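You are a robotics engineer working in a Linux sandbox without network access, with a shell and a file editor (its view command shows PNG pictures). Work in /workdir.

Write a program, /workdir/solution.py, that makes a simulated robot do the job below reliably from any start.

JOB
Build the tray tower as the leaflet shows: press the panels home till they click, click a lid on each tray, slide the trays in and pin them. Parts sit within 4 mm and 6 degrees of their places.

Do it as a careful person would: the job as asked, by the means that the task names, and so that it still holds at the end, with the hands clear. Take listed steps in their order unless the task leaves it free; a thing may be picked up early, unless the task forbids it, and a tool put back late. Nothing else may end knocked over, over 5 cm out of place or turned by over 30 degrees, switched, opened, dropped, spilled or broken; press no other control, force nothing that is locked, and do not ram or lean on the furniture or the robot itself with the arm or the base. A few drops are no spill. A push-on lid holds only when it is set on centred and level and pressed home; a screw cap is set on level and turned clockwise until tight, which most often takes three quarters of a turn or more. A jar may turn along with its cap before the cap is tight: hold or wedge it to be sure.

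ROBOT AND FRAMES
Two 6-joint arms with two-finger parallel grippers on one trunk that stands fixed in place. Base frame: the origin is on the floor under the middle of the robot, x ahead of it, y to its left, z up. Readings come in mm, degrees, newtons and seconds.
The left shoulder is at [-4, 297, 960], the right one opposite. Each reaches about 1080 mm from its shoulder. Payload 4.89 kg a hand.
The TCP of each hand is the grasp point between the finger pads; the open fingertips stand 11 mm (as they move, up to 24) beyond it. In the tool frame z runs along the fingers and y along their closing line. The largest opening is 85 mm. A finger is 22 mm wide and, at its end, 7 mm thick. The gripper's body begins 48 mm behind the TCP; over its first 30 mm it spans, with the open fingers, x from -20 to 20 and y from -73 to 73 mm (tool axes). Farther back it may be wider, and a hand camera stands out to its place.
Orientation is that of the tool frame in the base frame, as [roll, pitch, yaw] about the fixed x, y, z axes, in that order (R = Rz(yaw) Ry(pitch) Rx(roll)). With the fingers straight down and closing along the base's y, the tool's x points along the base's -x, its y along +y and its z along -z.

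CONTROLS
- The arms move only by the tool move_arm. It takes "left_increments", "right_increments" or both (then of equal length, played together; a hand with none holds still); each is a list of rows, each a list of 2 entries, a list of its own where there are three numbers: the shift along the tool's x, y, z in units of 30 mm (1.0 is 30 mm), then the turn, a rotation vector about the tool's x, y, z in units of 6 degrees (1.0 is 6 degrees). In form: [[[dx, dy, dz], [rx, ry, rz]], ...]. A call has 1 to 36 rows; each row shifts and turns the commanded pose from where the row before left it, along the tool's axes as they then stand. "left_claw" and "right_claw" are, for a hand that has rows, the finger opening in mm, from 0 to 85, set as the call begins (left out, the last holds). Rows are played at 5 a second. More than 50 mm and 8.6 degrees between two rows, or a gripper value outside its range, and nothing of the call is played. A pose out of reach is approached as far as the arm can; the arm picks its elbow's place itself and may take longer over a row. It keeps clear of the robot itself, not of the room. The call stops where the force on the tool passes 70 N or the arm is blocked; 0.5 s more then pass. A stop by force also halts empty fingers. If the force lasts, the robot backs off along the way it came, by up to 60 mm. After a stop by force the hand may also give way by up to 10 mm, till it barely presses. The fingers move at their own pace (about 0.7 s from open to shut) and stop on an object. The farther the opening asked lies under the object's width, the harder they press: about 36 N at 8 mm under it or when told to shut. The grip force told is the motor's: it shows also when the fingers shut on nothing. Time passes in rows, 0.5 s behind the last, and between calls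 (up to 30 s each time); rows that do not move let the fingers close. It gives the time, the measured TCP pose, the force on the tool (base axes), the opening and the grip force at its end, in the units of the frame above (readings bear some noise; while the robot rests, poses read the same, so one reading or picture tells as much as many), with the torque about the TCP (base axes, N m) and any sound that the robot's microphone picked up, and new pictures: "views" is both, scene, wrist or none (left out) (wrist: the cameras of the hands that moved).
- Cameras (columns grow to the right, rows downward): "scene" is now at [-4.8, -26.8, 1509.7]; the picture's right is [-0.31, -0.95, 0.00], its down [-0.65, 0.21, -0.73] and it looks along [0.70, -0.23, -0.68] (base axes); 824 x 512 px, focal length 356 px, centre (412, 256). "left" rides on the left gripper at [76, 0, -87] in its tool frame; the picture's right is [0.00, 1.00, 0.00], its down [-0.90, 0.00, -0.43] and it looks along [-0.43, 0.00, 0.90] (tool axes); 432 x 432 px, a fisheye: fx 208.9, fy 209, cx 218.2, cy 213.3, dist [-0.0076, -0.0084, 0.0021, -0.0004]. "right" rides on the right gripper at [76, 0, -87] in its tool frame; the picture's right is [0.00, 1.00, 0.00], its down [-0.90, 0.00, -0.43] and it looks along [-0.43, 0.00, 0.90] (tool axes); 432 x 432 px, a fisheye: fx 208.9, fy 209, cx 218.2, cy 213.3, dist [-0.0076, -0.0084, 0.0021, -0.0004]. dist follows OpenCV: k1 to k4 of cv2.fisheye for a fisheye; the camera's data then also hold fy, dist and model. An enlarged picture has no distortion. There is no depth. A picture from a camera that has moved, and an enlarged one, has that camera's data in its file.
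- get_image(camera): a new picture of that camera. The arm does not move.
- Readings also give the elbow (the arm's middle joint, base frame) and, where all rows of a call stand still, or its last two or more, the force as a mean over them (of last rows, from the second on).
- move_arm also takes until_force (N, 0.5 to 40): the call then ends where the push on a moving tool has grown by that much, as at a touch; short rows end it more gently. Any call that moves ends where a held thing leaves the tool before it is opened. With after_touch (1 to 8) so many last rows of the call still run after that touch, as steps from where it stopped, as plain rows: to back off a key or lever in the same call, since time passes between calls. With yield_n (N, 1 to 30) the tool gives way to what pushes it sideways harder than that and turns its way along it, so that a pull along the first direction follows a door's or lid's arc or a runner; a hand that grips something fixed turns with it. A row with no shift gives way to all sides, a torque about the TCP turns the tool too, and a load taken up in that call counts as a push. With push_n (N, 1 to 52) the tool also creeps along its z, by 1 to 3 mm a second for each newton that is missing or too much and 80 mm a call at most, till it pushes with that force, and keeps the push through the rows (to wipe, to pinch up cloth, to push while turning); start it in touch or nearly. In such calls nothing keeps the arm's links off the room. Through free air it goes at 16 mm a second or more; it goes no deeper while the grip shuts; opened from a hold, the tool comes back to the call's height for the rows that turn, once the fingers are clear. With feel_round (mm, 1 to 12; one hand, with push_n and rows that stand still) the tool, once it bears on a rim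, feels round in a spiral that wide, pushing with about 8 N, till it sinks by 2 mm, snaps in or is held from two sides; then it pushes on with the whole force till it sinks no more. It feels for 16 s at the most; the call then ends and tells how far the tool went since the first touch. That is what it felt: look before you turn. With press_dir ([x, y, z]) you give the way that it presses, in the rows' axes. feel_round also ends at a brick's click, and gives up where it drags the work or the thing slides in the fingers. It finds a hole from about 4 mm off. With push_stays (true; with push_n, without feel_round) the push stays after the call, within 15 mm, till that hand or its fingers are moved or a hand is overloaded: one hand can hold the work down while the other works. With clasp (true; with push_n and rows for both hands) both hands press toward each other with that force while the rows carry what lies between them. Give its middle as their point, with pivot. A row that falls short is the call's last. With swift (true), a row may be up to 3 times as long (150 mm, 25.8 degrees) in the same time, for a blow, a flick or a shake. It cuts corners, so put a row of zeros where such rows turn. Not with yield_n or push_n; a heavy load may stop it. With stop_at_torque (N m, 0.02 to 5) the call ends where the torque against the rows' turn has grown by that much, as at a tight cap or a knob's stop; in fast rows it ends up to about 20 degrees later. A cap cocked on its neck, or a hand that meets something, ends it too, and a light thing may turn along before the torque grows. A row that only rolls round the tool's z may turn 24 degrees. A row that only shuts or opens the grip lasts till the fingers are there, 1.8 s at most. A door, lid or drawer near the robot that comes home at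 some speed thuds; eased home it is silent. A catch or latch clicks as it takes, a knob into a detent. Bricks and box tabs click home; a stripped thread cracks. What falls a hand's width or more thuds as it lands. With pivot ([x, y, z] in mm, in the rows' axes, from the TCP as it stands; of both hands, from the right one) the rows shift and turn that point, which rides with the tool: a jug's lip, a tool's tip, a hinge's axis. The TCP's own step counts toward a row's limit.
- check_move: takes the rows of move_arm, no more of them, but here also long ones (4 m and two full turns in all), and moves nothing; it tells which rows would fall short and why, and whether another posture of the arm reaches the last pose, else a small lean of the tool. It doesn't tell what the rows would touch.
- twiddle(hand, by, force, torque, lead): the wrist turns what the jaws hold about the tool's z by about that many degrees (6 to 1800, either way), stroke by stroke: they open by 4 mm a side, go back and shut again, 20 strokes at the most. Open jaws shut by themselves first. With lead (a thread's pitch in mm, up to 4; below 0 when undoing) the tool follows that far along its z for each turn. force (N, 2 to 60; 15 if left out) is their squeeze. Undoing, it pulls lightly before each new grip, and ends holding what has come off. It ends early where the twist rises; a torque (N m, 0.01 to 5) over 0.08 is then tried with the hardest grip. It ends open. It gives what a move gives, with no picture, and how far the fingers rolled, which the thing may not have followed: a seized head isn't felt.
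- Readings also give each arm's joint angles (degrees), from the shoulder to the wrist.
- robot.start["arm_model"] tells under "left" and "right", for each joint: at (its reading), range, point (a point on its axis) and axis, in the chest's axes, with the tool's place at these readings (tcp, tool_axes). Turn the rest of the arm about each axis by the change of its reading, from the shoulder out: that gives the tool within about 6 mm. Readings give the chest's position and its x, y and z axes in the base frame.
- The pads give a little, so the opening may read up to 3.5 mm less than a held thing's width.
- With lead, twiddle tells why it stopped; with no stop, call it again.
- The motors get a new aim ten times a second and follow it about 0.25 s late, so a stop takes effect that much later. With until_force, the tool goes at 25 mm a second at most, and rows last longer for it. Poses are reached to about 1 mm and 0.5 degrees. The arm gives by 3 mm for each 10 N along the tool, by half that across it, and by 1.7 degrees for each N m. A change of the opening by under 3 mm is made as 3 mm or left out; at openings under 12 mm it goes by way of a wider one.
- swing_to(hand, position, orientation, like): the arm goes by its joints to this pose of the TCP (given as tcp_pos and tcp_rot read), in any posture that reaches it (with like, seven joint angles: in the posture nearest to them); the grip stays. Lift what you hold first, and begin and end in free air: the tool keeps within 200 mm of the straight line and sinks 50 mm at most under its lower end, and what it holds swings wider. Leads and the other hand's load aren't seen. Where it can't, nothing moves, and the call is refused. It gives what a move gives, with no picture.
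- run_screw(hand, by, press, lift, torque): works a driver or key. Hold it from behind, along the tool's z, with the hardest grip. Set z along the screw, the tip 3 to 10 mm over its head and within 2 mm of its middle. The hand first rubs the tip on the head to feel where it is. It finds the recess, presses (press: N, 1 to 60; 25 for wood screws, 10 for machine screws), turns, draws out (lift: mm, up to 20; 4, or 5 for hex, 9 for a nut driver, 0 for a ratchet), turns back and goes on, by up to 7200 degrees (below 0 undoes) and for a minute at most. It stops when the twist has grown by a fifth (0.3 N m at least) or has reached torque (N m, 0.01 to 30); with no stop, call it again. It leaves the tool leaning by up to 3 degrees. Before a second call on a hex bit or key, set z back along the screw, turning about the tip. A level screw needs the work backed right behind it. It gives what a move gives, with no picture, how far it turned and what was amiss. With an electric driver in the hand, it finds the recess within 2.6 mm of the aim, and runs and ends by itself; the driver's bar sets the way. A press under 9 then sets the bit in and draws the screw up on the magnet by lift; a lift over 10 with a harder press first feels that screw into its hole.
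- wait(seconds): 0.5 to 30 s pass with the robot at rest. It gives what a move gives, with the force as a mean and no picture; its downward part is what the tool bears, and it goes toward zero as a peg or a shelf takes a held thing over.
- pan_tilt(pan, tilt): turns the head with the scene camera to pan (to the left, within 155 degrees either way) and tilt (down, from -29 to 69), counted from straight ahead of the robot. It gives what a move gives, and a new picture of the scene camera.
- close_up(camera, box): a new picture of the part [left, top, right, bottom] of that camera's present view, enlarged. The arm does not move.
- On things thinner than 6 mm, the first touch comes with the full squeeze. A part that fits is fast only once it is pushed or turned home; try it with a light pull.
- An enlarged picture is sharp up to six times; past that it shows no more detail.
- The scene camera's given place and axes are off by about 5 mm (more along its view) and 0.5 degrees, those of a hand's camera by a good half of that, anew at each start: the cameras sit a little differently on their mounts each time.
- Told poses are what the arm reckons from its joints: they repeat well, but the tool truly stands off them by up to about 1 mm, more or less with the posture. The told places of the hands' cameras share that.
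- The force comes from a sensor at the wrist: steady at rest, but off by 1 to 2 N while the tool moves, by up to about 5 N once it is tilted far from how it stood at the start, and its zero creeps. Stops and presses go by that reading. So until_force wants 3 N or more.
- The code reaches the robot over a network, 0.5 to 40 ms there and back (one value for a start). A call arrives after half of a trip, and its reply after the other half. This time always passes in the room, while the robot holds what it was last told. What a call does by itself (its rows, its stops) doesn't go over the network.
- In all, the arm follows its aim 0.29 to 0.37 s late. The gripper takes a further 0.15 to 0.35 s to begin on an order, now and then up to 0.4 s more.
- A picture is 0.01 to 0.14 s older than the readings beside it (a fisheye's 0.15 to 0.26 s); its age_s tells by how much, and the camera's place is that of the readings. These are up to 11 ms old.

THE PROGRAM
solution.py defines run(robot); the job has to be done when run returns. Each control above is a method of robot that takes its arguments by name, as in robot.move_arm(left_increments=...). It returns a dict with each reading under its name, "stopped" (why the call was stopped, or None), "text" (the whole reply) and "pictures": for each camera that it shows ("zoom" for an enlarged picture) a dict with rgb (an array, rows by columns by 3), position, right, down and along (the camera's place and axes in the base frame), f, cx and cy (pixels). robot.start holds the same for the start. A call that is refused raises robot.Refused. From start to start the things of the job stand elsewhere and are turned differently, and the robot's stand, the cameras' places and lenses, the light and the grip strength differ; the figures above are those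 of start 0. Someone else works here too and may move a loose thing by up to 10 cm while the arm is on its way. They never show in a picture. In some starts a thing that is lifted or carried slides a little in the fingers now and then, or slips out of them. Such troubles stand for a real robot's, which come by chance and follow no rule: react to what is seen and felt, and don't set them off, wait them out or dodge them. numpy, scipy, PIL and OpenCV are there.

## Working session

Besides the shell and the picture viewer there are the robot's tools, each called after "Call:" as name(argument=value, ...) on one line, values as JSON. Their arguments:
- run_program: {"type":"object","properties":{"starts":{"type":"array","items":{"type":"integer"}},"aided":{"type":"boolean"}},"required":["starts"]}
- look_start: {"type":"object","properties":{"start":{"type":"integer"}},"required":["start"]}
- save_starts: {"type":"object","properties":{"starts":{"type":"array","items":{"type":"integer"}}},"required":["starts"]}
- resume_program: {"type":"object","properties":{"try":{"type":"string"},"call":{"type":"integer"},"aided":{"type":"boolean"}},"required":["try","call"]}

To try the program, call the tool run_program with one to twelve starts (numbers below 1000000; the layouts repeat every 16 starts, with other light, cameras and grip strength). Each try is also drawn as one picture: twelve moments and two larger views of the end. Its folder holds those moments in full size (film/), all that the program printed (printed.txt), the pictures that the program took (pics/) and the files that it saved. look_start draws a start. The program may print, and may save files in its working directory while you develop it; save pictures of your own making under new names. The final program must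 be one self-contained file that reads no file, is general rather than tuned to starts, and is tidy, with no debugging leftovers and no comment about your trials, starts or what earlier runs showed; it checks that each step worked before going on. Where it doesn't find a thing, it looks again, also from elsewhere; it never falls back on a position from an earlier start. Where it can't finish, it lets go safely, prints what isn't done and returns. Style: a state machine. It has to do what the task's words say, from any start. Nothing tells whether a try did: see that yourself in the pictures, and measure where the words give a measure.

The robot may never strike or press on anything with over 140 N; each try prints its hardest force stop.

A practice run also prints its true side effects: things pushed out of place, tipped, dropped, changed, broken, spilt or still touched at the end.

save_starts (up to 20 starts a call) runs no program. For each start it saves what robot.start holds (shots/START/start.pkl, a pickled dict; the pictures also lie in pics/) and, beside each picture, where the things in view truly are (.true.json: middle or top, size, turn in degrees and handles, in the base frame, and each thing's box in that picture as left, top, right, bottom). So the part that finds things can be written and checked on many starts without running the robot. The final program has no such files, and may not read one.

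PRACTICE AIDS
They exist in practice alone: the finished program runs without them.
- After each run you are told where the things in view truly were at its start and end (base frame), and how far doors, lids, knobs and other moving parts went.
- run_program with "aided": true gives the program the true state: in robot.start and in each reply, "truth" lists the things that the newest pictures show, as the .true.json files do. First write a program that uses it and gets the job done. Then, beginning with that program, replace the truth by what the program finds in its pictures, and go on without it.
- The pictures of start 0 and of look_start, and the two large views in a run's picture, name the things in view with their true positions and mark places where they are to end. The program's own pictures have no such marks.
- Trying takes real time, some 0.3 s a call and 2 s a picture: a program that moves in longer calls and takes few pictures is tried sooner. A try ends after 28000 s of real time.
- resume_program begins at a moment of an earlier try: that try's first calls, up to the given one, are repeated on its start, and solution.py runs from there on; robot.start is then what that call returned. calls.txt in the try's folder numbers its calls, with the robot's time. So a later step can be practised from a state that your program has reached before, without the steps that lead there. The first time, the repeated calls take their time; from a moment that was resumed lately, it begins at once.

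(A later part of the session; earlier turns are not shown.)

Call:
run_program(starts=[59,60,61,62,63,64])

```text
start 59: the program ran to its end; ended at 665 s after 434 calls; force stops 0; side effects: none; picture: runs/025_start59/film.png
truly, at the start (base frame, mm): tower base middle [773.0, -217.0, 749.0], turned -75.0 degrees; green drill tray middle [675.0, -535.0, 747.0], turned -104.0 degrees; yellow drill tray middle [852.0, -349.0, 747.0], turned 101.0 degrees; red drill tray middle [720.0, -654.0, 747.0], turned 64.0 degrees; blue drill tray middle [684.0, -406.0, 747.0], turned 9.0 degrees; locking pin middle [624.0, 49.0, 815.0], turned -52.0 degrees; teal tower side middle [797.0, 78.0, 822.0], turned -77.0 degrees; tower back middle [816.0, -2.0, 822.0], turned -77.0 degrees; purple tower side middle [835.0, -83.0, 822.0], turned -77.0 degrees; tower top middle [603.0, -102.0, 754.0], turned -158.0 degrees; tray lid middle [824.0, -524.0, 747.0], turned -86.0 degrees; tray lid middle [575.0, -301.0, 747.0], turned 85.0 degrees; tray lid middle [968.0, -532.0, 747.0], turned 8.0 degrees; tray lid middle [878.0, -429.0, 747.0], turned -91.0 degrees; pin block middle [624.0, 49.0, 762.0], turned -52.0 degrees; panel rack middle [816.0, -2.0, 749.0], turned -77.0 degrees
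truly, at the end (base frame, mm): tower base middle [775.0, -216.0, 749.0], turned -75.0 degrees; green drill tray middle [771.0, -217.0, 769.0], turned -75.0 degrees; yellow drill tray middle [772.0, -217.0, 801.0], turned -75.0 degrees; red drill tray middle [771.0, -217.0, 833.0], turned -75.0 degrees; blue drill tray middle [771.0, -217.0, 865.0], turned -75.0 degrees; locking pin middle [725.0, -230.0, 818.0], turned 75.0 degrees; teal tower side middle [777.0, -186.0, 822.0], turned -75.0 degrees; tower back middle [832.0, -201.0, 822.0], turned -75.0 degrees; purple tower side middle [792.0, -241.0, 822.0], turned -75.0 degrees; tower top middle [789.0, -212.0, 904.0], turned -75.0 degrees; tray lid middle [785.0, -213.0, 877.0], turned -75.0 degrees; tray lid middle [786.0, -213.0, 813.0], turned 106.0 degrees; tray lid middle [786.0, -213.0, 845.0], turned 105.0 degrees; tray lid middle [786.0, -213.0, 781.0], turned -75.0 degrees
The tray tower is built and pinned.

start 60: the program ran to its end; ended at 857 s after 513 calls; force stops 0; side effects: none; picture: runs/025_start60/film.png
truly, at the start (base frame, mm): tower base middle [786.0, -127.0, 749.0], turned -76.0 degrees; green drill tray middle [754.0, -422.0, 747.0], turned -91.0 degrees; yellow drill tray middle [679.0, -255.0, 747.0], turned 90.0 degrees; red drill tray middle [795.0, -514.0, 747.0], turned -75.0 degrees; blue drill tray middle [767.0, -333.0, 747.0], turned -85.0 degrees; locking pin middle [701.0, 119.0, 815.0], turned -76.0 degrees; teal tower side middle [839.0, 179.0, 822.0], turned -82.0 degrees; tower back middle [850.0, 97.0, 822.0], turned -82.0 degrees; purple tower side middle [862.0, 15.0, 822.0], turned -82.0 degrees; tower top middle [626.0, -30.0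, 754.0], turned -86.0 degrees; tray lid middle [990.0, -505.0, 747.0], turned 2.0 degrees; tray lid middle [899.0, -257.0, 747.0], turned -105.0 degrees; tray lid middle [635.0, -412.0, 747.0], turned 170.0 degrees; tray lid middle [912.0, -359.0, 747.0], turned -10.0 degrees; pin block middle [701.0, 119.0, 762.0], turned -76.0 degrees; panel rack middle [850.0, 97.0, 749.0], turned -82.0 degrees
truly, at the end (base frame, mm): tower base middle [786.0, -124.0, 749.0], turned -76.0 degrees; green drill tray middle [783.0, -125.0, 769.0], turned -76.0 degrees; yellow drill tray middle [781.0, -124.0, 801.0], turned -76.0 degrees; red drill tray middle [782.0, -125.0, 833.0], turned -77.0 degrees; blue drill tray middle [783.0, -126.0, 865.0], turned -77.0 degrees; locking pin middle [737.0, -137.0, 818.0], turned 14.0 degrees; teal tower side middle [789.0, -94.0, 822.0], turned -76.0 degrees; tower back middle [843.0, -110.0, 822.0], turned -76.0 degrees; purple tower side middle [803.0, -149.0, 822.0], turned -76.0 degrees; tower top middle [800.0, -120.0, 904.0], turned -76.0 degrees; tray lid middle [797.0, -122.0, 877.0], turned 103.0 degrees; tray lid middle [797.0, -122.0, 781.0], turned -77.0 degrees; tray lid middle [797.0, -122.0, 845.0], turned 103.0 degrees; tray lid middle [796.0, -121.0, 813.0], turned 104.0 degrees
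The tray tower is built and pinned.

start 61: the program ran to its end; ended at 765 s after 480 calls; force stops 0; side effects: none; picture: runs/025_start61/film.png
truly, at the start (base frame, mm): tower base middle [717.0, -252.0, 749.0], turned -93.0 degrees; green drill tray middle [601.0, -532.0, 747.0], turned 95.0 degrees; yellow drill tray middle [697.0, -362.0, 747.0], turned -93.0 degrees; red drill tray middle [635.0, -628.0, 747.0], turned 77.0 degrees; blue drill tray middle [660.0, -445.0, 747.0], turned -92.0 degrees; locking pin middle [644.0, 31.0, 815.0], turned -85.0 degrees; teal tower side middle [817.0, 28.0, 822.0], turned -90.0 degrees; tower back middle [817.0, -55.0, 822.0], turned -90.0 degrees; purple tower side middle [816.0, -137.0, 822.0], turned -90.0 degrees; tower top middle [639.0, -79.0, 754.0], turned 113.0 degrees; tray lid middle [811.0, -491.0, 747.0], turned -111.0 degrees; tray lid middle [843.0, -396.0, 747.0], turned -89.0 degrees; tray lid middle [812.0, -591.0, 747.0], turned -64.0 degrees; tray lid middle [569.0, -344.0, 747.0], turned 33.0 degrees; pin block middle [643.0, 31.0, 762.0], turned -85.0 degrees; panel rack middle [817.0, -55.0, 749.0], turned -90.0 degrees
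truly, at the end (base frame, mm): tower base middle [721.0, -252.0, 749.0], turned -93.0 degrees; green drill tray middle [716.0, -251.0, 769.0], turned -93.0 degrees; yellow drill tray middle [717.0, -252.0, 801.0], turned -93.0 degrees; red drill tray middle [717.0, -253.0, 833.0], turned -93.0 degrees; blue drill tray middle [717.0, -251.0, 865.0], turned -93.0 degrees; locking pin middle [670.0, -249.0, 818.0], turned 94.0 degrees; teal tower side middle [733.0, -225.0, 822.0], turned -94.0 degrees; tower back middle [779.0, -256.0, 822.0], turned -93.0 degrees; purple tower side middle [729.0, -281.0, 822.0], turned -94.0 degrees; tower top middle [735.0, -253.0, 904.0], turned -93.0 degrees; tray lid middle [732.0, -253.0, 813.0], turned 87.0 degrees; tray lid middle [731.0, -252.0, 781.0], turned -93.0 degrees; tray lid middle [732.0, -253.0, 845.0], turned 87.0 degrees; tray lid middle [732.0, -252.0, 877.0], turned 87.0 degrees
pick: the lid 2 does not come up
pick: the green does not come up
carry: the right hand was stopped on its way: stopped in row 6 (right hand): the held thing left the tool; the commanded pose is now the measured one
The tray tower is built and pinned.

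start 62: the program ran to its end; ended at 650 s after 440 calls; force stops 0; side effects: none; picture: runs/025_start62/film.png
truly, at the start (base frame, mm): tower base middle [694.0, -191.0, 749.0], turned -100.0 degrees; green drill tray middle [585.0, -503.0, 747.0], turned -86.0 degrees; yellow drill tray middle [667.0, -315.0, 747.0], turned -90.0 degrees; red drill tray middle [626.0, -579.0, 747.0], turned -89.0 degrees; blue drill tray middle [616.0, -402.0, 747.0], turned 105.0 degrees; locking pin middle [650.0, 102.0, 815.0], turned -54.0 degrees; teal tower side middle [785.0, 125.0, 822.0], turned -81.0 degrees; tower back middle [799.0, 44.0, 822.0], turned -81.0 degrees; purple tower side middle [812.0, -38.0, 822.0], turned -81.0 degrees; tower top middle [625.0, -21.0, 754.0], turned -78.0 degrees; tray lid middle [809.0, -487.0, 747.0], turned -81.0 degrees; tray lid middle [845.0, -309.0, 747.0], turned -92.0 degrees; tray lid middle [769.0, -583.0, 747.0], turned -76.0 degrees; tray lid middle [771.0, -396.0, 747.0], turned -79.0 degrees; pin block middle [650.0, 102.0, 762.0], turned -54.0 degrees; panel rack middle [799.0, 44.0, 749.0], turned -81.0 degrees
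truly, at the end (base frame, mm): tower base middle [696.0, -190.0, 749.0], turned -101.0 degrees; green drill tray middle [692.0, -190.0, 769.0], turned -101.0 degrees; yellow drill tray middle [692.0, -189.0, 801.0], turned -101.0 degrees; red drill tray middle [692.0, -190.0, 833.0], turned -101.0 degrees; blue drill tray middle [692.0, -189.0, 865.0], turned -101.0 degrees; locking pin middle [646.0, -182.0, 818.0], turned 49.0 degrees; teal tower side middle [711.0, -164.0, 822.0], turned -102.0 degrees; tower back middle [753.0, -202.0, 822.0], turned -100.0 degrees; purple tower side middle [700.0, -220.0, 822.0], turned -101.0 degrees; tower top middle [710.0, -193.0, 904.0], turned -101.0 degrees; tray lid middle [707.0, -192.0, 781.0], turned -100.0 degrees; tray lid middle [707.0, -192.0, 877.0], turned -101.0 degrees; tray lid middle [707.0, -192.0, 845.0], turned -101.0 degrees; tray lid middle [707.0, -192.0, 813.0], turned -101.0 degrees
The tray tower is built and pinned.

start 63: the program ran to its end; ended at 764 s after 473 calls; force stops 0; side effects: none; picture: runs/025_start63/film.png
truly, at the start (base frame, mm): tower base middle [693.0, 564.0, 749.0], turned -42.0 degrees; green drill tray middle [815.0, 270.0, 747.0], turned -45.0 degrees; yellow drill tray middle [674.0, 319.0, 747.0], turned -1.0 degrees; red drill tray middle [818.0, 146.0, 747.0], turned 142.0 degrees; blue drill tray middle [1038.0, 433.0, 747.0], turned 50.0 degrees; locking pin middle [392.0, 578.0, 815.0], turned -79.0 degrees; teal tower side middle [480.0, 791.0, 822.0], turned -30.0 degrees; tower back middle [552.0, 750.0, 822.0], turned -30.0 degrees; purple tower side middle [624.0, 710.0, 822.0], turned -30.0 degrees; tower top middle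 [498.0, 499.0, 754.0], turned 113.0 degrees; tray lid middle [873.0, 413.0, 747.0], turned -62.0 degrees; tray lid middle [774.0, 451.0, 747.0], turned -55.0 degrees; tray lid middle [940.0, 271.0, 747.0], turned -18.0 degrees; tray lid middle [599.0, 422.0, 747.0], turned -5.0 degrees; pin block middle [392.0, 578.0, 762.0], turned -79.0 degrees; roof knob middle [268.0, 1022.0, 770.0], turned -45.0 degrees
truly, at the end (base frame, mm): tower base middle [700.0, 570.0, 749.0], turned -42.0 degrees; green drill tray middle [698.0, 566.0, 769.0], turned -42.0 degrees; yellow drill tray middle [697.0, 567.0, 801.0], turned -42.0 degrees; red drill tray middle [696.0, 567.0, 833.0], turned -41.0 degrees; blue drill tray middle [696.0, 567.0, 865.0], turned -41.0 degrees; locking pin middle [665.0, 530.0, 818.0], turned 139.0 degrees; teal tower side middle [685.0, 596.0, 822.0], turned -42.0 degrees; tower back middle [739.0, 613.0, 822.0], turned -42.0 degrees; purple tower side middle [728.0, 558.0, 822.0], turned -42.0 degrees; tower top middle [709.0, 581.0, 904.0], turned -42.0 degrees; tray lid middle [706.0, 578.0, 877.0], turned 139.0 degrees; tray lid middle [707.0, 578.0, 813.0], turned 138.0 degrees; tray lid middle [706.0, 578.0, 845.0], turned 139.0 degrees; tray lid middle [708.0, 578.0, 781.0], turned 138.0 degrees
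search: cannot find: back
pick: the lid 2 is not held as it should be
The tray tower is built and pinned.

start 64: the program ran to its end; ended at 880 s after 521 calls; force stops 0; side effects: none; picture: runs/025_start64/film.png
truly, at the start (base frame, mm): tower base middle [738.0, -205.0, 749.0], turned 90.0 degrees; green drill tray middle [726.0, -479.0, 747.0], turned -80.0 degrees; yellow drill tray middle [698.0, -318.0, 747.0], turned -88.0 degrees; red drill tray middle [711.0, -582.0, 747.0], turned 95.0 degrees; blue drill tray middle [724.0, -393.0, 747.0], turned -87.0 degrees; locking pin middle [689.0, 86.0, 815.0], turned -82.0 degrees; teal tower side middle [848.0, 133.0, 822.0], turned -85.0 degrees; tower back middle [855.0, 51.0, 822.0], turned -85.0 degrees; purple tower side middle [862.0, -31.0, 822.0], turned -85.0 degrees; tower top middle [702.0, -75.0, 754.0], turned 76.0 degrees; tray lid middle [1006.0, -549.0, 747.0], turned -2.0 degrees; tray lid middle [894.0, -189.0, 747.0], turned -97.0 degrees; tray lid middle [918.0, -520.0, 747.0], turned 163.0 degrees; tray lid middle [900.0, -315.0, 747.0], turned -114.0 degrees; pin block middle [689.0, 86.0, 762.0], turned -82.0 degrees
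truly, at the end (base frame, mm): tower base middle [743.0, -203.0, 749.0], turned -89.0 degrees; green drill tray middle [738.0, -202.0, 769.0], turned -89.0 degrees; yellow drill tray middle [739.0, -202.0, 801.0], turned -89.0 degrees; red drill tray middle [739.0, -203.0, 833.0], turned -90.0 degrees; blue drill tray middle [739.0, -203.0, 865.0], turned -90.0 degrees; locking pin middle [692.0, -203.0, 818.0], turned -180.0 degrees; teal tower side middle [752.0, -174.0, 822.0], turned -89.0 degrees; tower back middle [801.0, -202.0, 822.0], turned -89.0 degrees; purple tower side middle [753.0, -231.0, 822.0], turned -90.0 degrees; tower top middle [757.0, -202.0, 904.0], turned -89.0 degrees; tray lid middle [754.0, -203.0, 877.0], turned 90.0 degrees; tray lid middle [754.0, -202.0, 813.0], turned 91.0 degrees; tray lid middle [754.0, -203.0, 845.0], turned -89.0 degrees; tray lid middle [753.0, -202.0, 781.0], turned 91.0 degrees
pick: the lid 4 is not held as it should be
check: the lid 3 is not where it was
The tray tower is built and pinned.
```

```bash
cd /workdir && cmp solution.py dev/sol_024.py && echo same && for s in 59 60 61 62 63 64; do echo "== $s"; cat runs/025_start$s/printed.txt; done
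```

```text
same
== 59
The tray tower is built and pinned.
== 60
The tray tower is built and pinned.
== 61
pick: the lid 2 does not come up
pick: the green does not come up
carry: the right hand was stopped on its way: stopped in row 6 (right hand): the held thing left the tool; the commanded pose is now the measured one
The tray tower is built and pinned.
== 62
The tray tower is built and pinned.
== 63
search: cannot find: back
pick: the lid 2 is not held as it should be
The tray tower is built and pinned.
== 64
pick: the lid 4 is not held as it should be
check: the lid 3 is not where it was
The tray tower is built and pinned.
```

View /workdir/runs/025_start64/film.png

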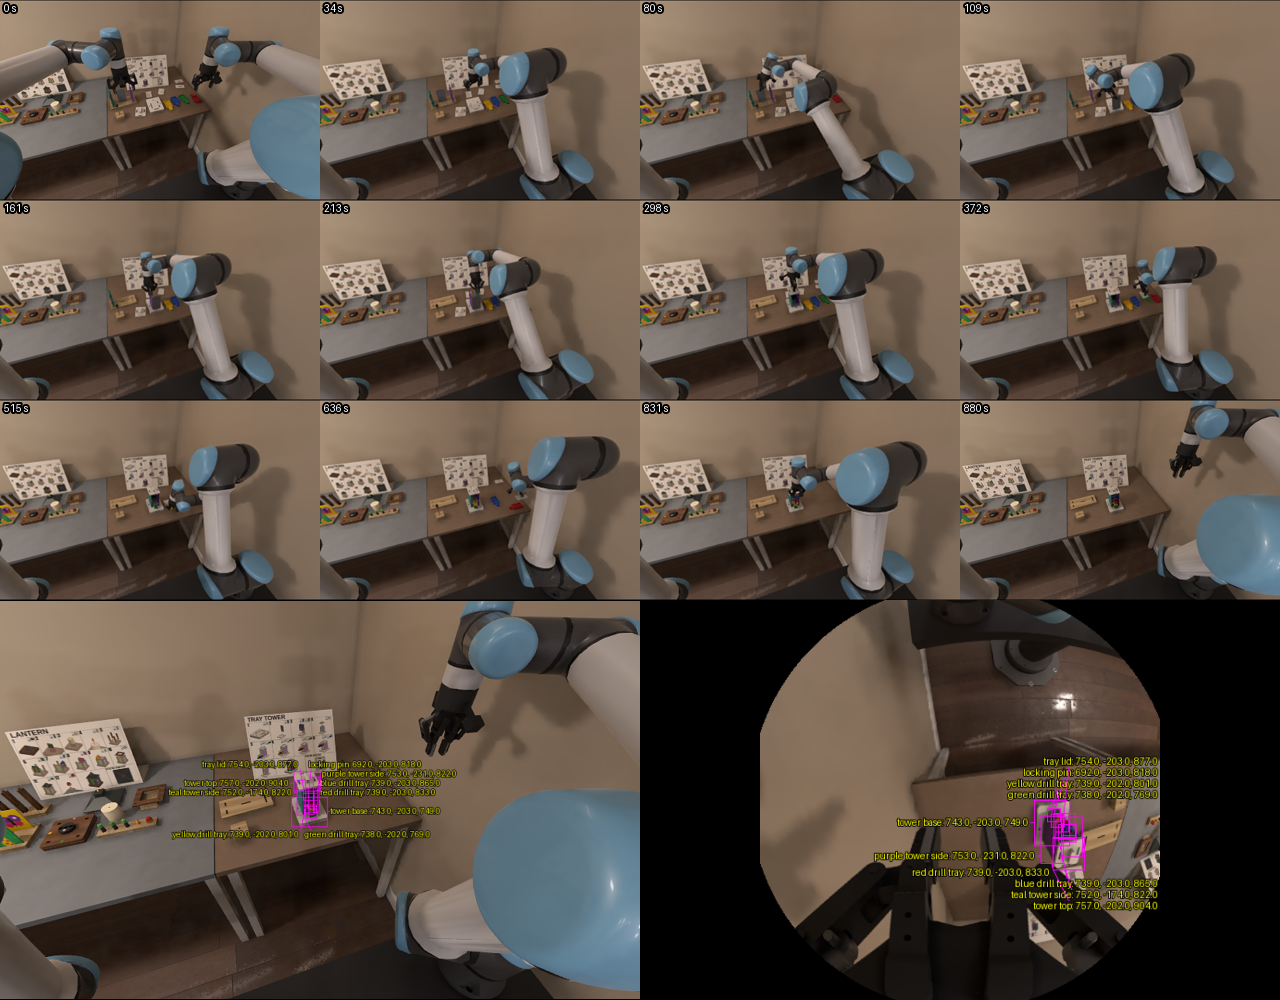

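View /workdir/runs/025_start63/film.png

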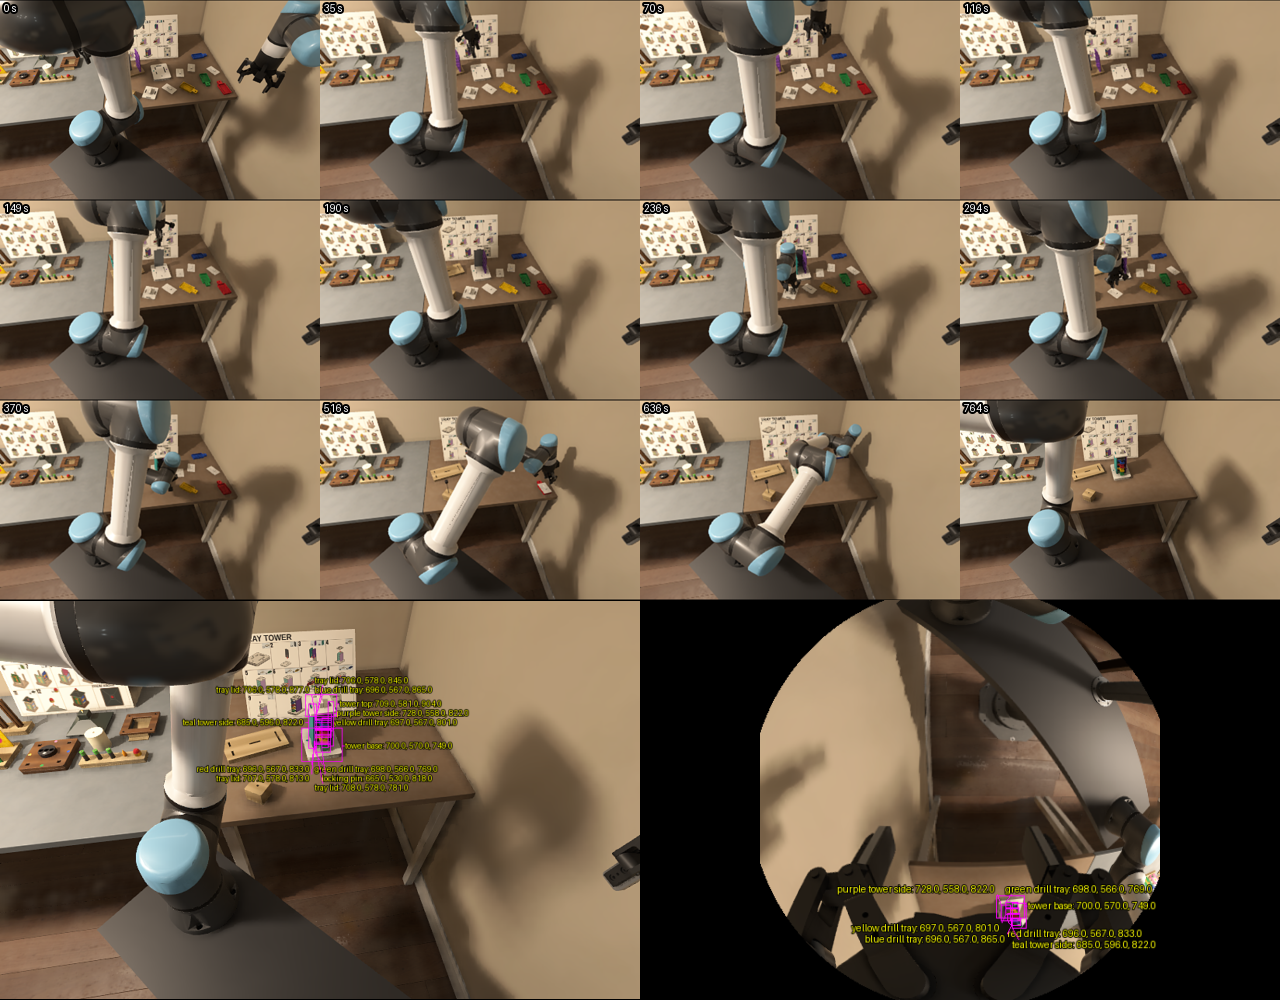

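Call:
run_program(starts=[65,66,67,68])

```text
start 65: the program ran to its end; ended at 681 s after 440 calls; force stops 0; side effects: none; picture: runs/026_start65/film.png
truly, at the start (base frame, mm): tower base middle [639.0, 518.0, 749.0], turned -39.0 degrees; green drill tray middle [752.0, 204.0, 747.0], turned -53.0 degrees; yellow drill tray middle [606.0, 316.0, 747.0], turned 149.0 degrees; red drill tray middle [786.0, 77.0, 747.0], turned -31.0 degrees; blue drill tray middle [698.0, 286.0, 747.0], turned -41.0 degrees; locking pin middle [349.0, 574.0, 815.0], turned -17.0 degrees; teal tower side middle [447.0, 773.0, 822.0], turned -53.0 degrees; tower back middle [496.0, 707.0, 822.0], turned -53.0 degrees; purple tower side middle [546.0, 641.0, 822.0], turned -53.0 degrees; tower top middle [459.0, 407.0, 754.0], turned -49.0 degrees; tray lid middle [894.0, 333.0, 747.0], turned -29.0 degrees; tray lid middle [738.0, 452.0, 747.0], turned -38.0 degrees; tray lid middle [980.0, 287.0, 747.0], turned 138.0 degrees; tray lid middle [807.0, 398.0, 747.0], turned -49.0 degrees; panel rack middle [496.0, 707.0, 749.0], turned -53.0 degrees; pin block middle [349.0, 574.0, 762.0], turned -17.0 degrees
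truly, at the end (base frame, mm): tower base middle [642.0, 522.0, 749.0], turned -39.0 degrees; green drill tray middle [640.0, 519.0, 769.0], turned -40.0 degrees; yellow drill tray middle [640.0, 519.0, 801.0], turned -40.0 degrees; red drill tray middle [640.0, 519.0, 833.0], turned -40.0 degrees; blue drill tray middle [640.0, 519.0, 865.0], turned -40.0 degrees; locking pin middle [608.0, 482.0, 818.0], turned 140.0 degrees; teal tower side middle [627.0, 547.0, 822.0], turned -39.0 degrees; tower back middle [679.0, 567.0, 822.0], turned -40.0 degrees; purple tower side middle [671.0, 511.0, 822.0], turned -39.0 degrees; tower top middle [651.0, 533.0, 904.0], turned -40.0 degrees; tray lid middle [649.0, 530.0, 813.0], turned 140.0 degrees; tray lid middle [649.0, 530.0, 877.0], turned -40.0 degrees; tray lid middle [649.0, 530.0, 845.0], turned 140.0 degrees; tray lid middle [650.0, 530.0, 781.0], turned -40.0 degrees; pin block middle [349.0, 574.0, 762.0], turned -17.0 degrees
search: the left camera's views of the base do not agree
The tray tower is built and pinned.

start 66: the program ran to its end; ended at 627 s after 397 calls; force stops 0; side effects: none; picture: runs/026_start66/film.png
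truly, at the start (base frame, mm): tower base middle [773.0, -150.0, 749.0], turned -83.0 degrees; green drill tray middle [601.0, -421.0, 747.0], turned -89.0 degrees; yellow drill tray middle [574.0, -188.0, 747.0], turned 65.0 degrees; red drill tray middle [609.0, -510.0, 747.0], turned -91.0 degrees; blue drill tray middle [585.0, -344.0, 747.0], turned -84.0 degrees; locking pin middle [576.0, 125.0, 815.0], turned -109.0 degrees; teal tower side middle [764.0, 157.0, 822.0], turned -76.0 degrees; tower back middle [785.0, 77.0, 822.0], turned -76.0 degrees; purple tower side middle [805.0, -3.0, 822.0], turned -76.0 degrees; tower top middle [633.0, 22.0, 754.0], turned 93.0 degrees; tray lid middle [753.0, -429.0, 747.0], turned 8.0 degrees; tray lid middle [822.0, -302.0, 747.0], turned -106.0 degrees; tray lid middle [885.0, -514.0, 747.0], turned -180.0 degrees; tray lid middle [874.0, -405.0, 747.0], turned 108.0 degrees; pin block middle [576.0, 125.0, 762.0], turned -109.0 degrees; panel rack middle [785.0, 77.0, 749.0], turned -76.0 degrees
truly, at the end (base frame, mm): tower base middle [778.0, -149.0, 749.0], turned -84.0 degrees; green drill tray middle [774.0, -150.0, 769.0], turned -84.0 degrees; yellow drill tray middle [774.0, -149.0, 801.0], turned -83.0 degrees; red drill tray middle [774.0, -150.0, 833.0], turned -84.0 degrees; blue drill tray middle [774.0, -150.0, 865.0], turned -83.0 degrees; locking pin middle [726.0, -156.0, 818.0], turned 97.0 degrees; teal tower side middle [785.0, -120.0, 822.0], turned -84.0 degrees; tower back middle [836.0, -143.0, 822.0], turned -84.0 degrees; purple tower side middle [791.0, -177.0, 822.0], turned -84.0 degrees; tower top middle [793.0, -148.0, 904.0], turned -84.0 degrees; tray lid middle [789.0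, -148.0, 877.0], turned 97.0 degrees; tray lid middle [789.0, -148.0, 813.0], turned 97.0 degrees; tray lid middle [789.0, -148.0, 845.0], turned -84.0 degrees; tray lid middle [789.0, -149.0, 781.0], turned 96.0 degrees
The tray tower is built and pinned.

start 67: the program ran to its end; ended at 710 s after 436 calls; force stops 0; side effects: none; picture: runs/026_start67/film.png
truly, at the start (base frame, mm): tower base middle [748.0, -346.0, 749.0], turned -84.0 degrees; green drill tray middle [613.0, -580.0, 747.0], turned -86.0 degrees; yellow drill tray middle [583.0, -417.0, 747.0], turned -15.0 degrees; red drill tray middle [701.0, -729.0, 747.0], turned -74.0 degrees; blue drill tray middle [554.0, -700.0, 747.0], turned -9.0 degrees; locking pin middle [689.0, -82.0, 815.0], turned -62.0 degrees; teal tower side middle [808.0, -63.0, 822.0], turned -82.0 degrees; tower back middle [819.0, -145.0, 822.0], turned -82.0 degrees; purple tower side middle [830.0, -227.0, 822.0], turned -82.0 degrees; tower top middle [582.0, -188.0, 754.0], turned 6.0 degrees; tray lid middle [830.0, -553.0, 747.0], turned -69.0 degrees; tray lid middle [832.0, -461.0, 747.0], turned -85.0 degrees; tray lid middle [842.0, -681.0, 747.0], turned -60.0 degrees; tray lid middle [691.0, -470.0, 747.0], turned -79.0 degrees; pin block middle [689.0, -82.0, 762.0], turned -62.0 degrees; panel rack middle [819.0, -145.0, 749.0], turned -82.0 degrees
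truly, at the end (base frame, mm): tower base middle [748.0, -345.0, 749.0], turned -85.0 degrees; green drill tray middle [743.0, -345.0, 769.0], turned -85.0 degrees; yellow drill tray middle [744.0, -345.0, 801.0], turned -85.0 degrees; red drill tray middle [743.0, -345.0, 833.0], turned -85.0 degrees; blue drill tray middle [743.0, -345.0, 865.0], turned -85.0 degrees; locking pin middle [696.0, -348.0, 818.0], turned -86.0 degrees; teal tower side middle [755.0, -316.0, 822.0], turned -85.0 degrees; tower back middle [806.0, -340.0, 822.0], turned -84.0 degrees; purple tower side middle [760.0, -373.0, 822.0], turned -84.0 degrees; tower top middle [762.0, -344.0, 904.0], turned -85.0 degrees; tray lid middle [759.0, -343.0, 813.0], turned 95.0 degrees; tray lid middle [758.0, -344.0, 845.0], turned 95.0 degrees; tray lid middle [758.0, -344.0, 877.0], turned -85.0 degrees; tray lid middle [758.0, -344.0, 781.0], turned -85.0 degrees
The tray tower is built and pinned.

start 68: the program ran to its end; ended at 720 s after 433 calls; force stops 0; side effects: none; picture: runs/026_start68/film.png
truly, at the start (base frame, mm): tower base middle [748.0, -193.0, 749.0], turned -82.0 degrees; green drill tray middle [667.0, -485.0, 747.0], turned -90.0 degrees; yellow drill tray middle [580.0, -274.0, 747.0], turned 76.0 degrees; red drill tray middle [595.0, -568.0, 747.0], turned 94.0 degrees; blue drill tray middle [616.0, -405.0, 747.0], turned -98.0 degrees; locking pin middle [656.0, 82.0, 815.0], turned -71.0 degrees; teal tower side middle [805.0, 99.0, 822.0], turned -79.0 degrees; tower back middle [820.0, 18.0, 822.0], turned -79.0 degrees; purple tower side middle [835.0, -63.0, 822.0], turned -79.0 degrees; tower top middle [654.0, -47.0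, 754.0], turned 111.0 degrees; tray lid middle [864.0, -476.0, 747.0], turned -92.0 degrees; tray lid middle [742.0, -313.0, 747.0], turned -87.0 degrees; tray lid middle [818.0, -567.0, 747.0], turned -124.0 degrees; tray lid middle [889.0, -401.0, 747.0], turned -86.0 degrees; pin block middle [656.0, 82.0, 762.0], turned -71.0 degrees; panel rack middle [820.0, 18.0, 749.0], turned -79.0 degrees
truly, at the end (base frame, mm): tower base middle [748.0, -195.0, 749.0], turned -82.0 degrees; green drill tray middle [745.0, -195.0, 769.0], turned -82.0 degrees; yellow drill tray middle [745.0, -195.0, 801.0], turned -82.0 degrees; red drill tray middle [576.0, -532.0, 767.0], turned 31.0 degrees; blue drill tray middle [616.0, -405.0, 747.0], turned -98.0 degrees; locking pin middle [656.0, 82.0, 815.0], turned -71.0 degrees; teal tower side middle [755.0, -165.0, 822.0], turned -83.0 degrees; tower back middle [806.0, -187.0, 822.0], turned -82.0 degrees; purple tower side middle [762.0, -222.0, 822.0], turned -82.0 degrees; tower top middle [763.0, -193.0, 904.0], turned -82.0 degrees; tray lid middle [577.0, -550.0, 767.0], turned -147.0 degrees; tray lid middle [760.0, -193.0, 813.0], turned -82.0 degrees; tray lid middle [818.0, -567.0, 747.0], turned -124.0 degrees; tray lid middle [760.0, -193.0, 781.0], turned -82.0 degrees
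pick: the lid 1 does not come up
pick: the lid 3 does not come up
press: the lid 3 does not click home
press: the lid 3 does not click home
carry: the right hand was stopped on its way: stopped in row 5 (right hand): the held thing left the tool; the commanded pose is now the measured one
plan: no hand gets at the red part
plan: no hand gets at the red part
plan: no hand gets at the red part
plan: no hand gets at the red part
plan: no hand gets at the red part
plan: no hand gets at the red part
plan: no hand gets at the red part
plan: no hand gets at the red part
Not done: red, blue, pin
```

View /workdir/runs/026_start68/film.png

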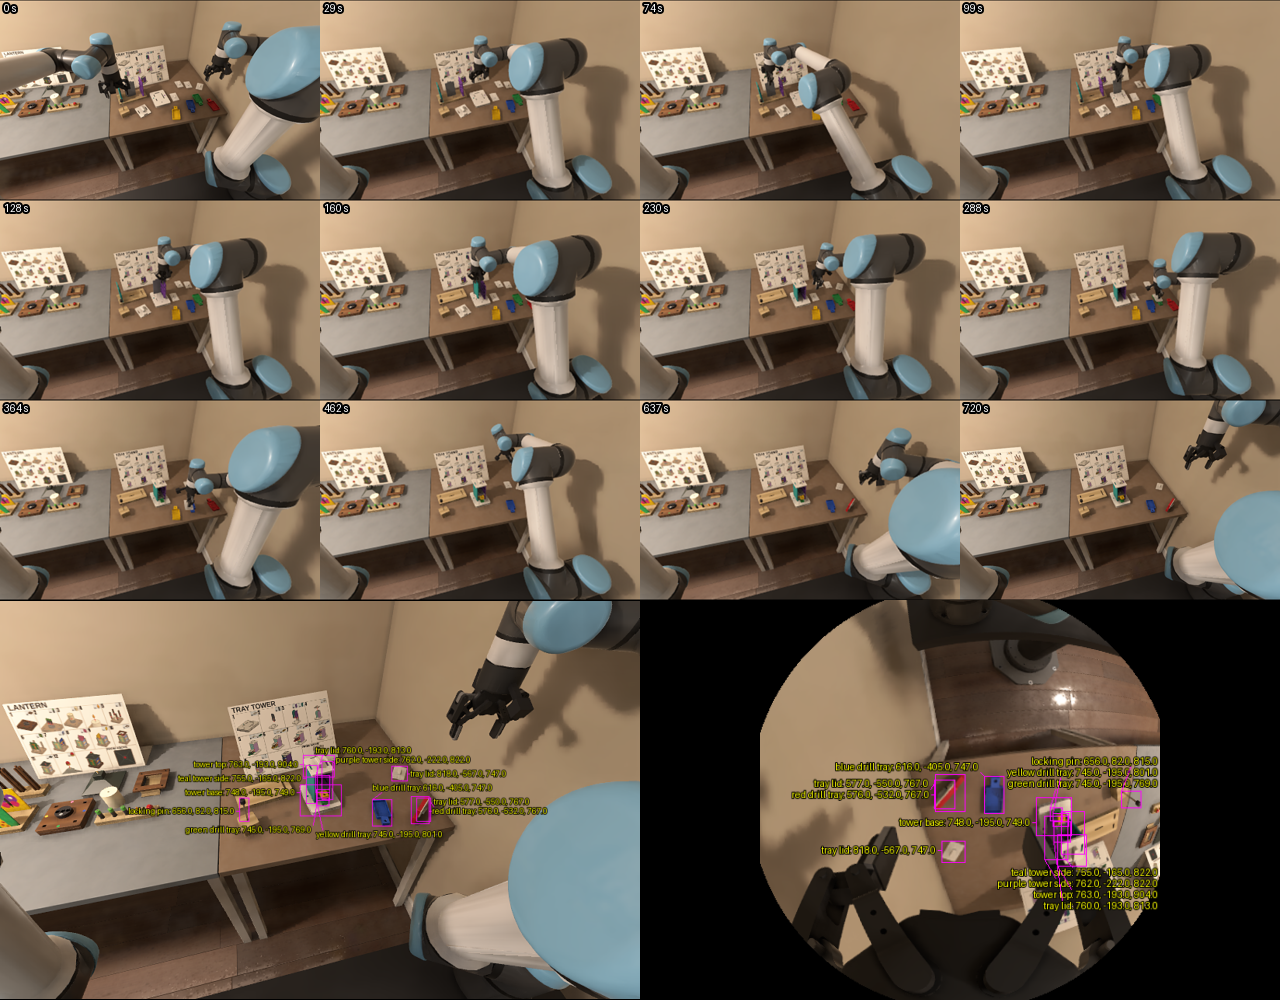

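```bash
cd /workdir && ls runs/026_start68 && ls runs/026_start68/pics | tail -40 && wc -l runs/026_start68/calls.txt && tail -120 runs/026_start68/calls.txt | cut -c1-170
```

```text
calls.txt
film
film.png
pics
printed.txt
solution.py
407_zoom.json
407_zoom.png
418_zoom.json
418_zoom.png
420_zoom.json
420_zoom.png
435_right.json
435_right.png
437_right.json
437_right.png
439_right.json
439_right.png
441_right.json
441_right.png
444_zoom.json
444_zoom.png
446_zoom.json
446_zoom.png
448_zoom.json
448_zoom.png
450_right.json
450_right.png
453_right.json
453_right.png
456_right.json
456_right.png
459_right.json
459_right.png
462_zoom.json
462_zoom.png
464_right.json
464_right.png
467_right.json
467_right.png
472_right.json
472_right.png
476_right.json
476_right.png
479_right.json
479_right.png
433 runs/026_start68/calls.txt
314 510.2 s close_up
315 512.3 s move_arm
316 512.3 s close_up
317 513.4 s move_arm
318 514.4 s move_arm
319 515.4 s move_arm
320 516.4 s move_arm
321 517.4 s move_arm
322 518.8 s move_arm
323 520.0 s move_arm
324 521.2 s move_arm
325 522.4 s move_arm
326 523.6 s move_arm
327 524.8 s move_arm
328 526.0 s move_arm
329 527.2 s move_arm
330 528.4 s move_arm
331 529.6 s move_arm
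332 532.2 s move_arm
333 533.5 s move_arm
334 533.5 s close_up
335 536.0 s move_arm
336 536.0 s close_up
337 537.1 s move_arm
338 538.1 s move_arm
339 539.1 s move_arm
340 540.1 s move_arm
341 541.1 s move_arm
342 542.5 s move_arm
343 543.8 s move_arm
344 545.0 s move_arm
345 546.2 s move_arm
346 547.4 s move_arm
347 548.6 s move_arm
348 550.0 s move_arm
349 551.4 s move_arm
350 553.4 s move_arm
351 553.4 s close_up
352 561.4 s move_arm
353 561.5 s close_up
354 562.7 s move_arm
355 565.1 s move_arm
356 566.1 s move_arm
357 567.1 s move_arm
358 568.1 s move_arm
359 569.2 s move_arm
360 570.2 s move_arm
361 571.6 s move_arm
362 573.8 s move_arm
363 576.8 s move_arm
364 576.8 s close_up
365 579.2 s move_arm
366 580.6 s move_arm
367 582.0 s move_arm
368 583.4 s move_arm
369 584.8 s move_arm
370 586.0 s move_arm
371 587.0 s move_arm
372 588.0 s move_arm
373 589.0 s move_arm
374 591.1 s move_arm
375 591.1 s close_up
376 595.6 s move_arm
377 595.7 s close_up
378 597.0 s move_arm
379 599.4 s move_arm
380 600.4 s move_arm
381 601.4 s move_arm
382 602.4 s move_arm
383 603.4 s move_arm
384 604.4 s move_arm
385 605.8 s move_arm
386 608.0 s move_arm
387 609.5 s move_arm
388 610.9 s move_arm
389 612.1 s move_arm
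390 615.7 s move_arm
391 615.7 s get_image
392 619.1 s move_arm
393 619.1 s get_image
394 623.1 s move_arm
395 623.2 s get_image
396 625.8 s move_arm
397 625.8 s get_image
398 637.3 s move_arm
399 637.3 s close_up
400 641.3 s move_arm
401 641.4 s close_up
402 645.4 s move_arm
403 645.4 s close_up
404 649.0 s move_arm
405 649.1 s get_image
406 650.6 s move_arm
407 651.8 s move_arm
408 651.9 s get_image
409 653.4 s move_arm
410 656.0 s move_arm
411 656.1 s get_image
412 657.5 s move_arm
413 660.3 s move_arm
414 660.3 s get_image
415 673.3 s move_arm
416 673.3 s close_up
417 697.4 s move_arm
418 697.4 s get_image
419 699.4 s move_arm
420 703.4 s move_arm
421 703.4 s get_image
422 705.0 s move_arm
423 706.4 s move_arm
424 709.1 s move_arm
425 709.1 s get_image
426 710.4 s move_arm
427 711.8 s move_arm
428 714.8 s move_arm
429 714.8 s get_image
430 716.1 s move_arm
431 717.3 s move_arm
432 717.4 s get_image
433 720.4 s move_arm
```

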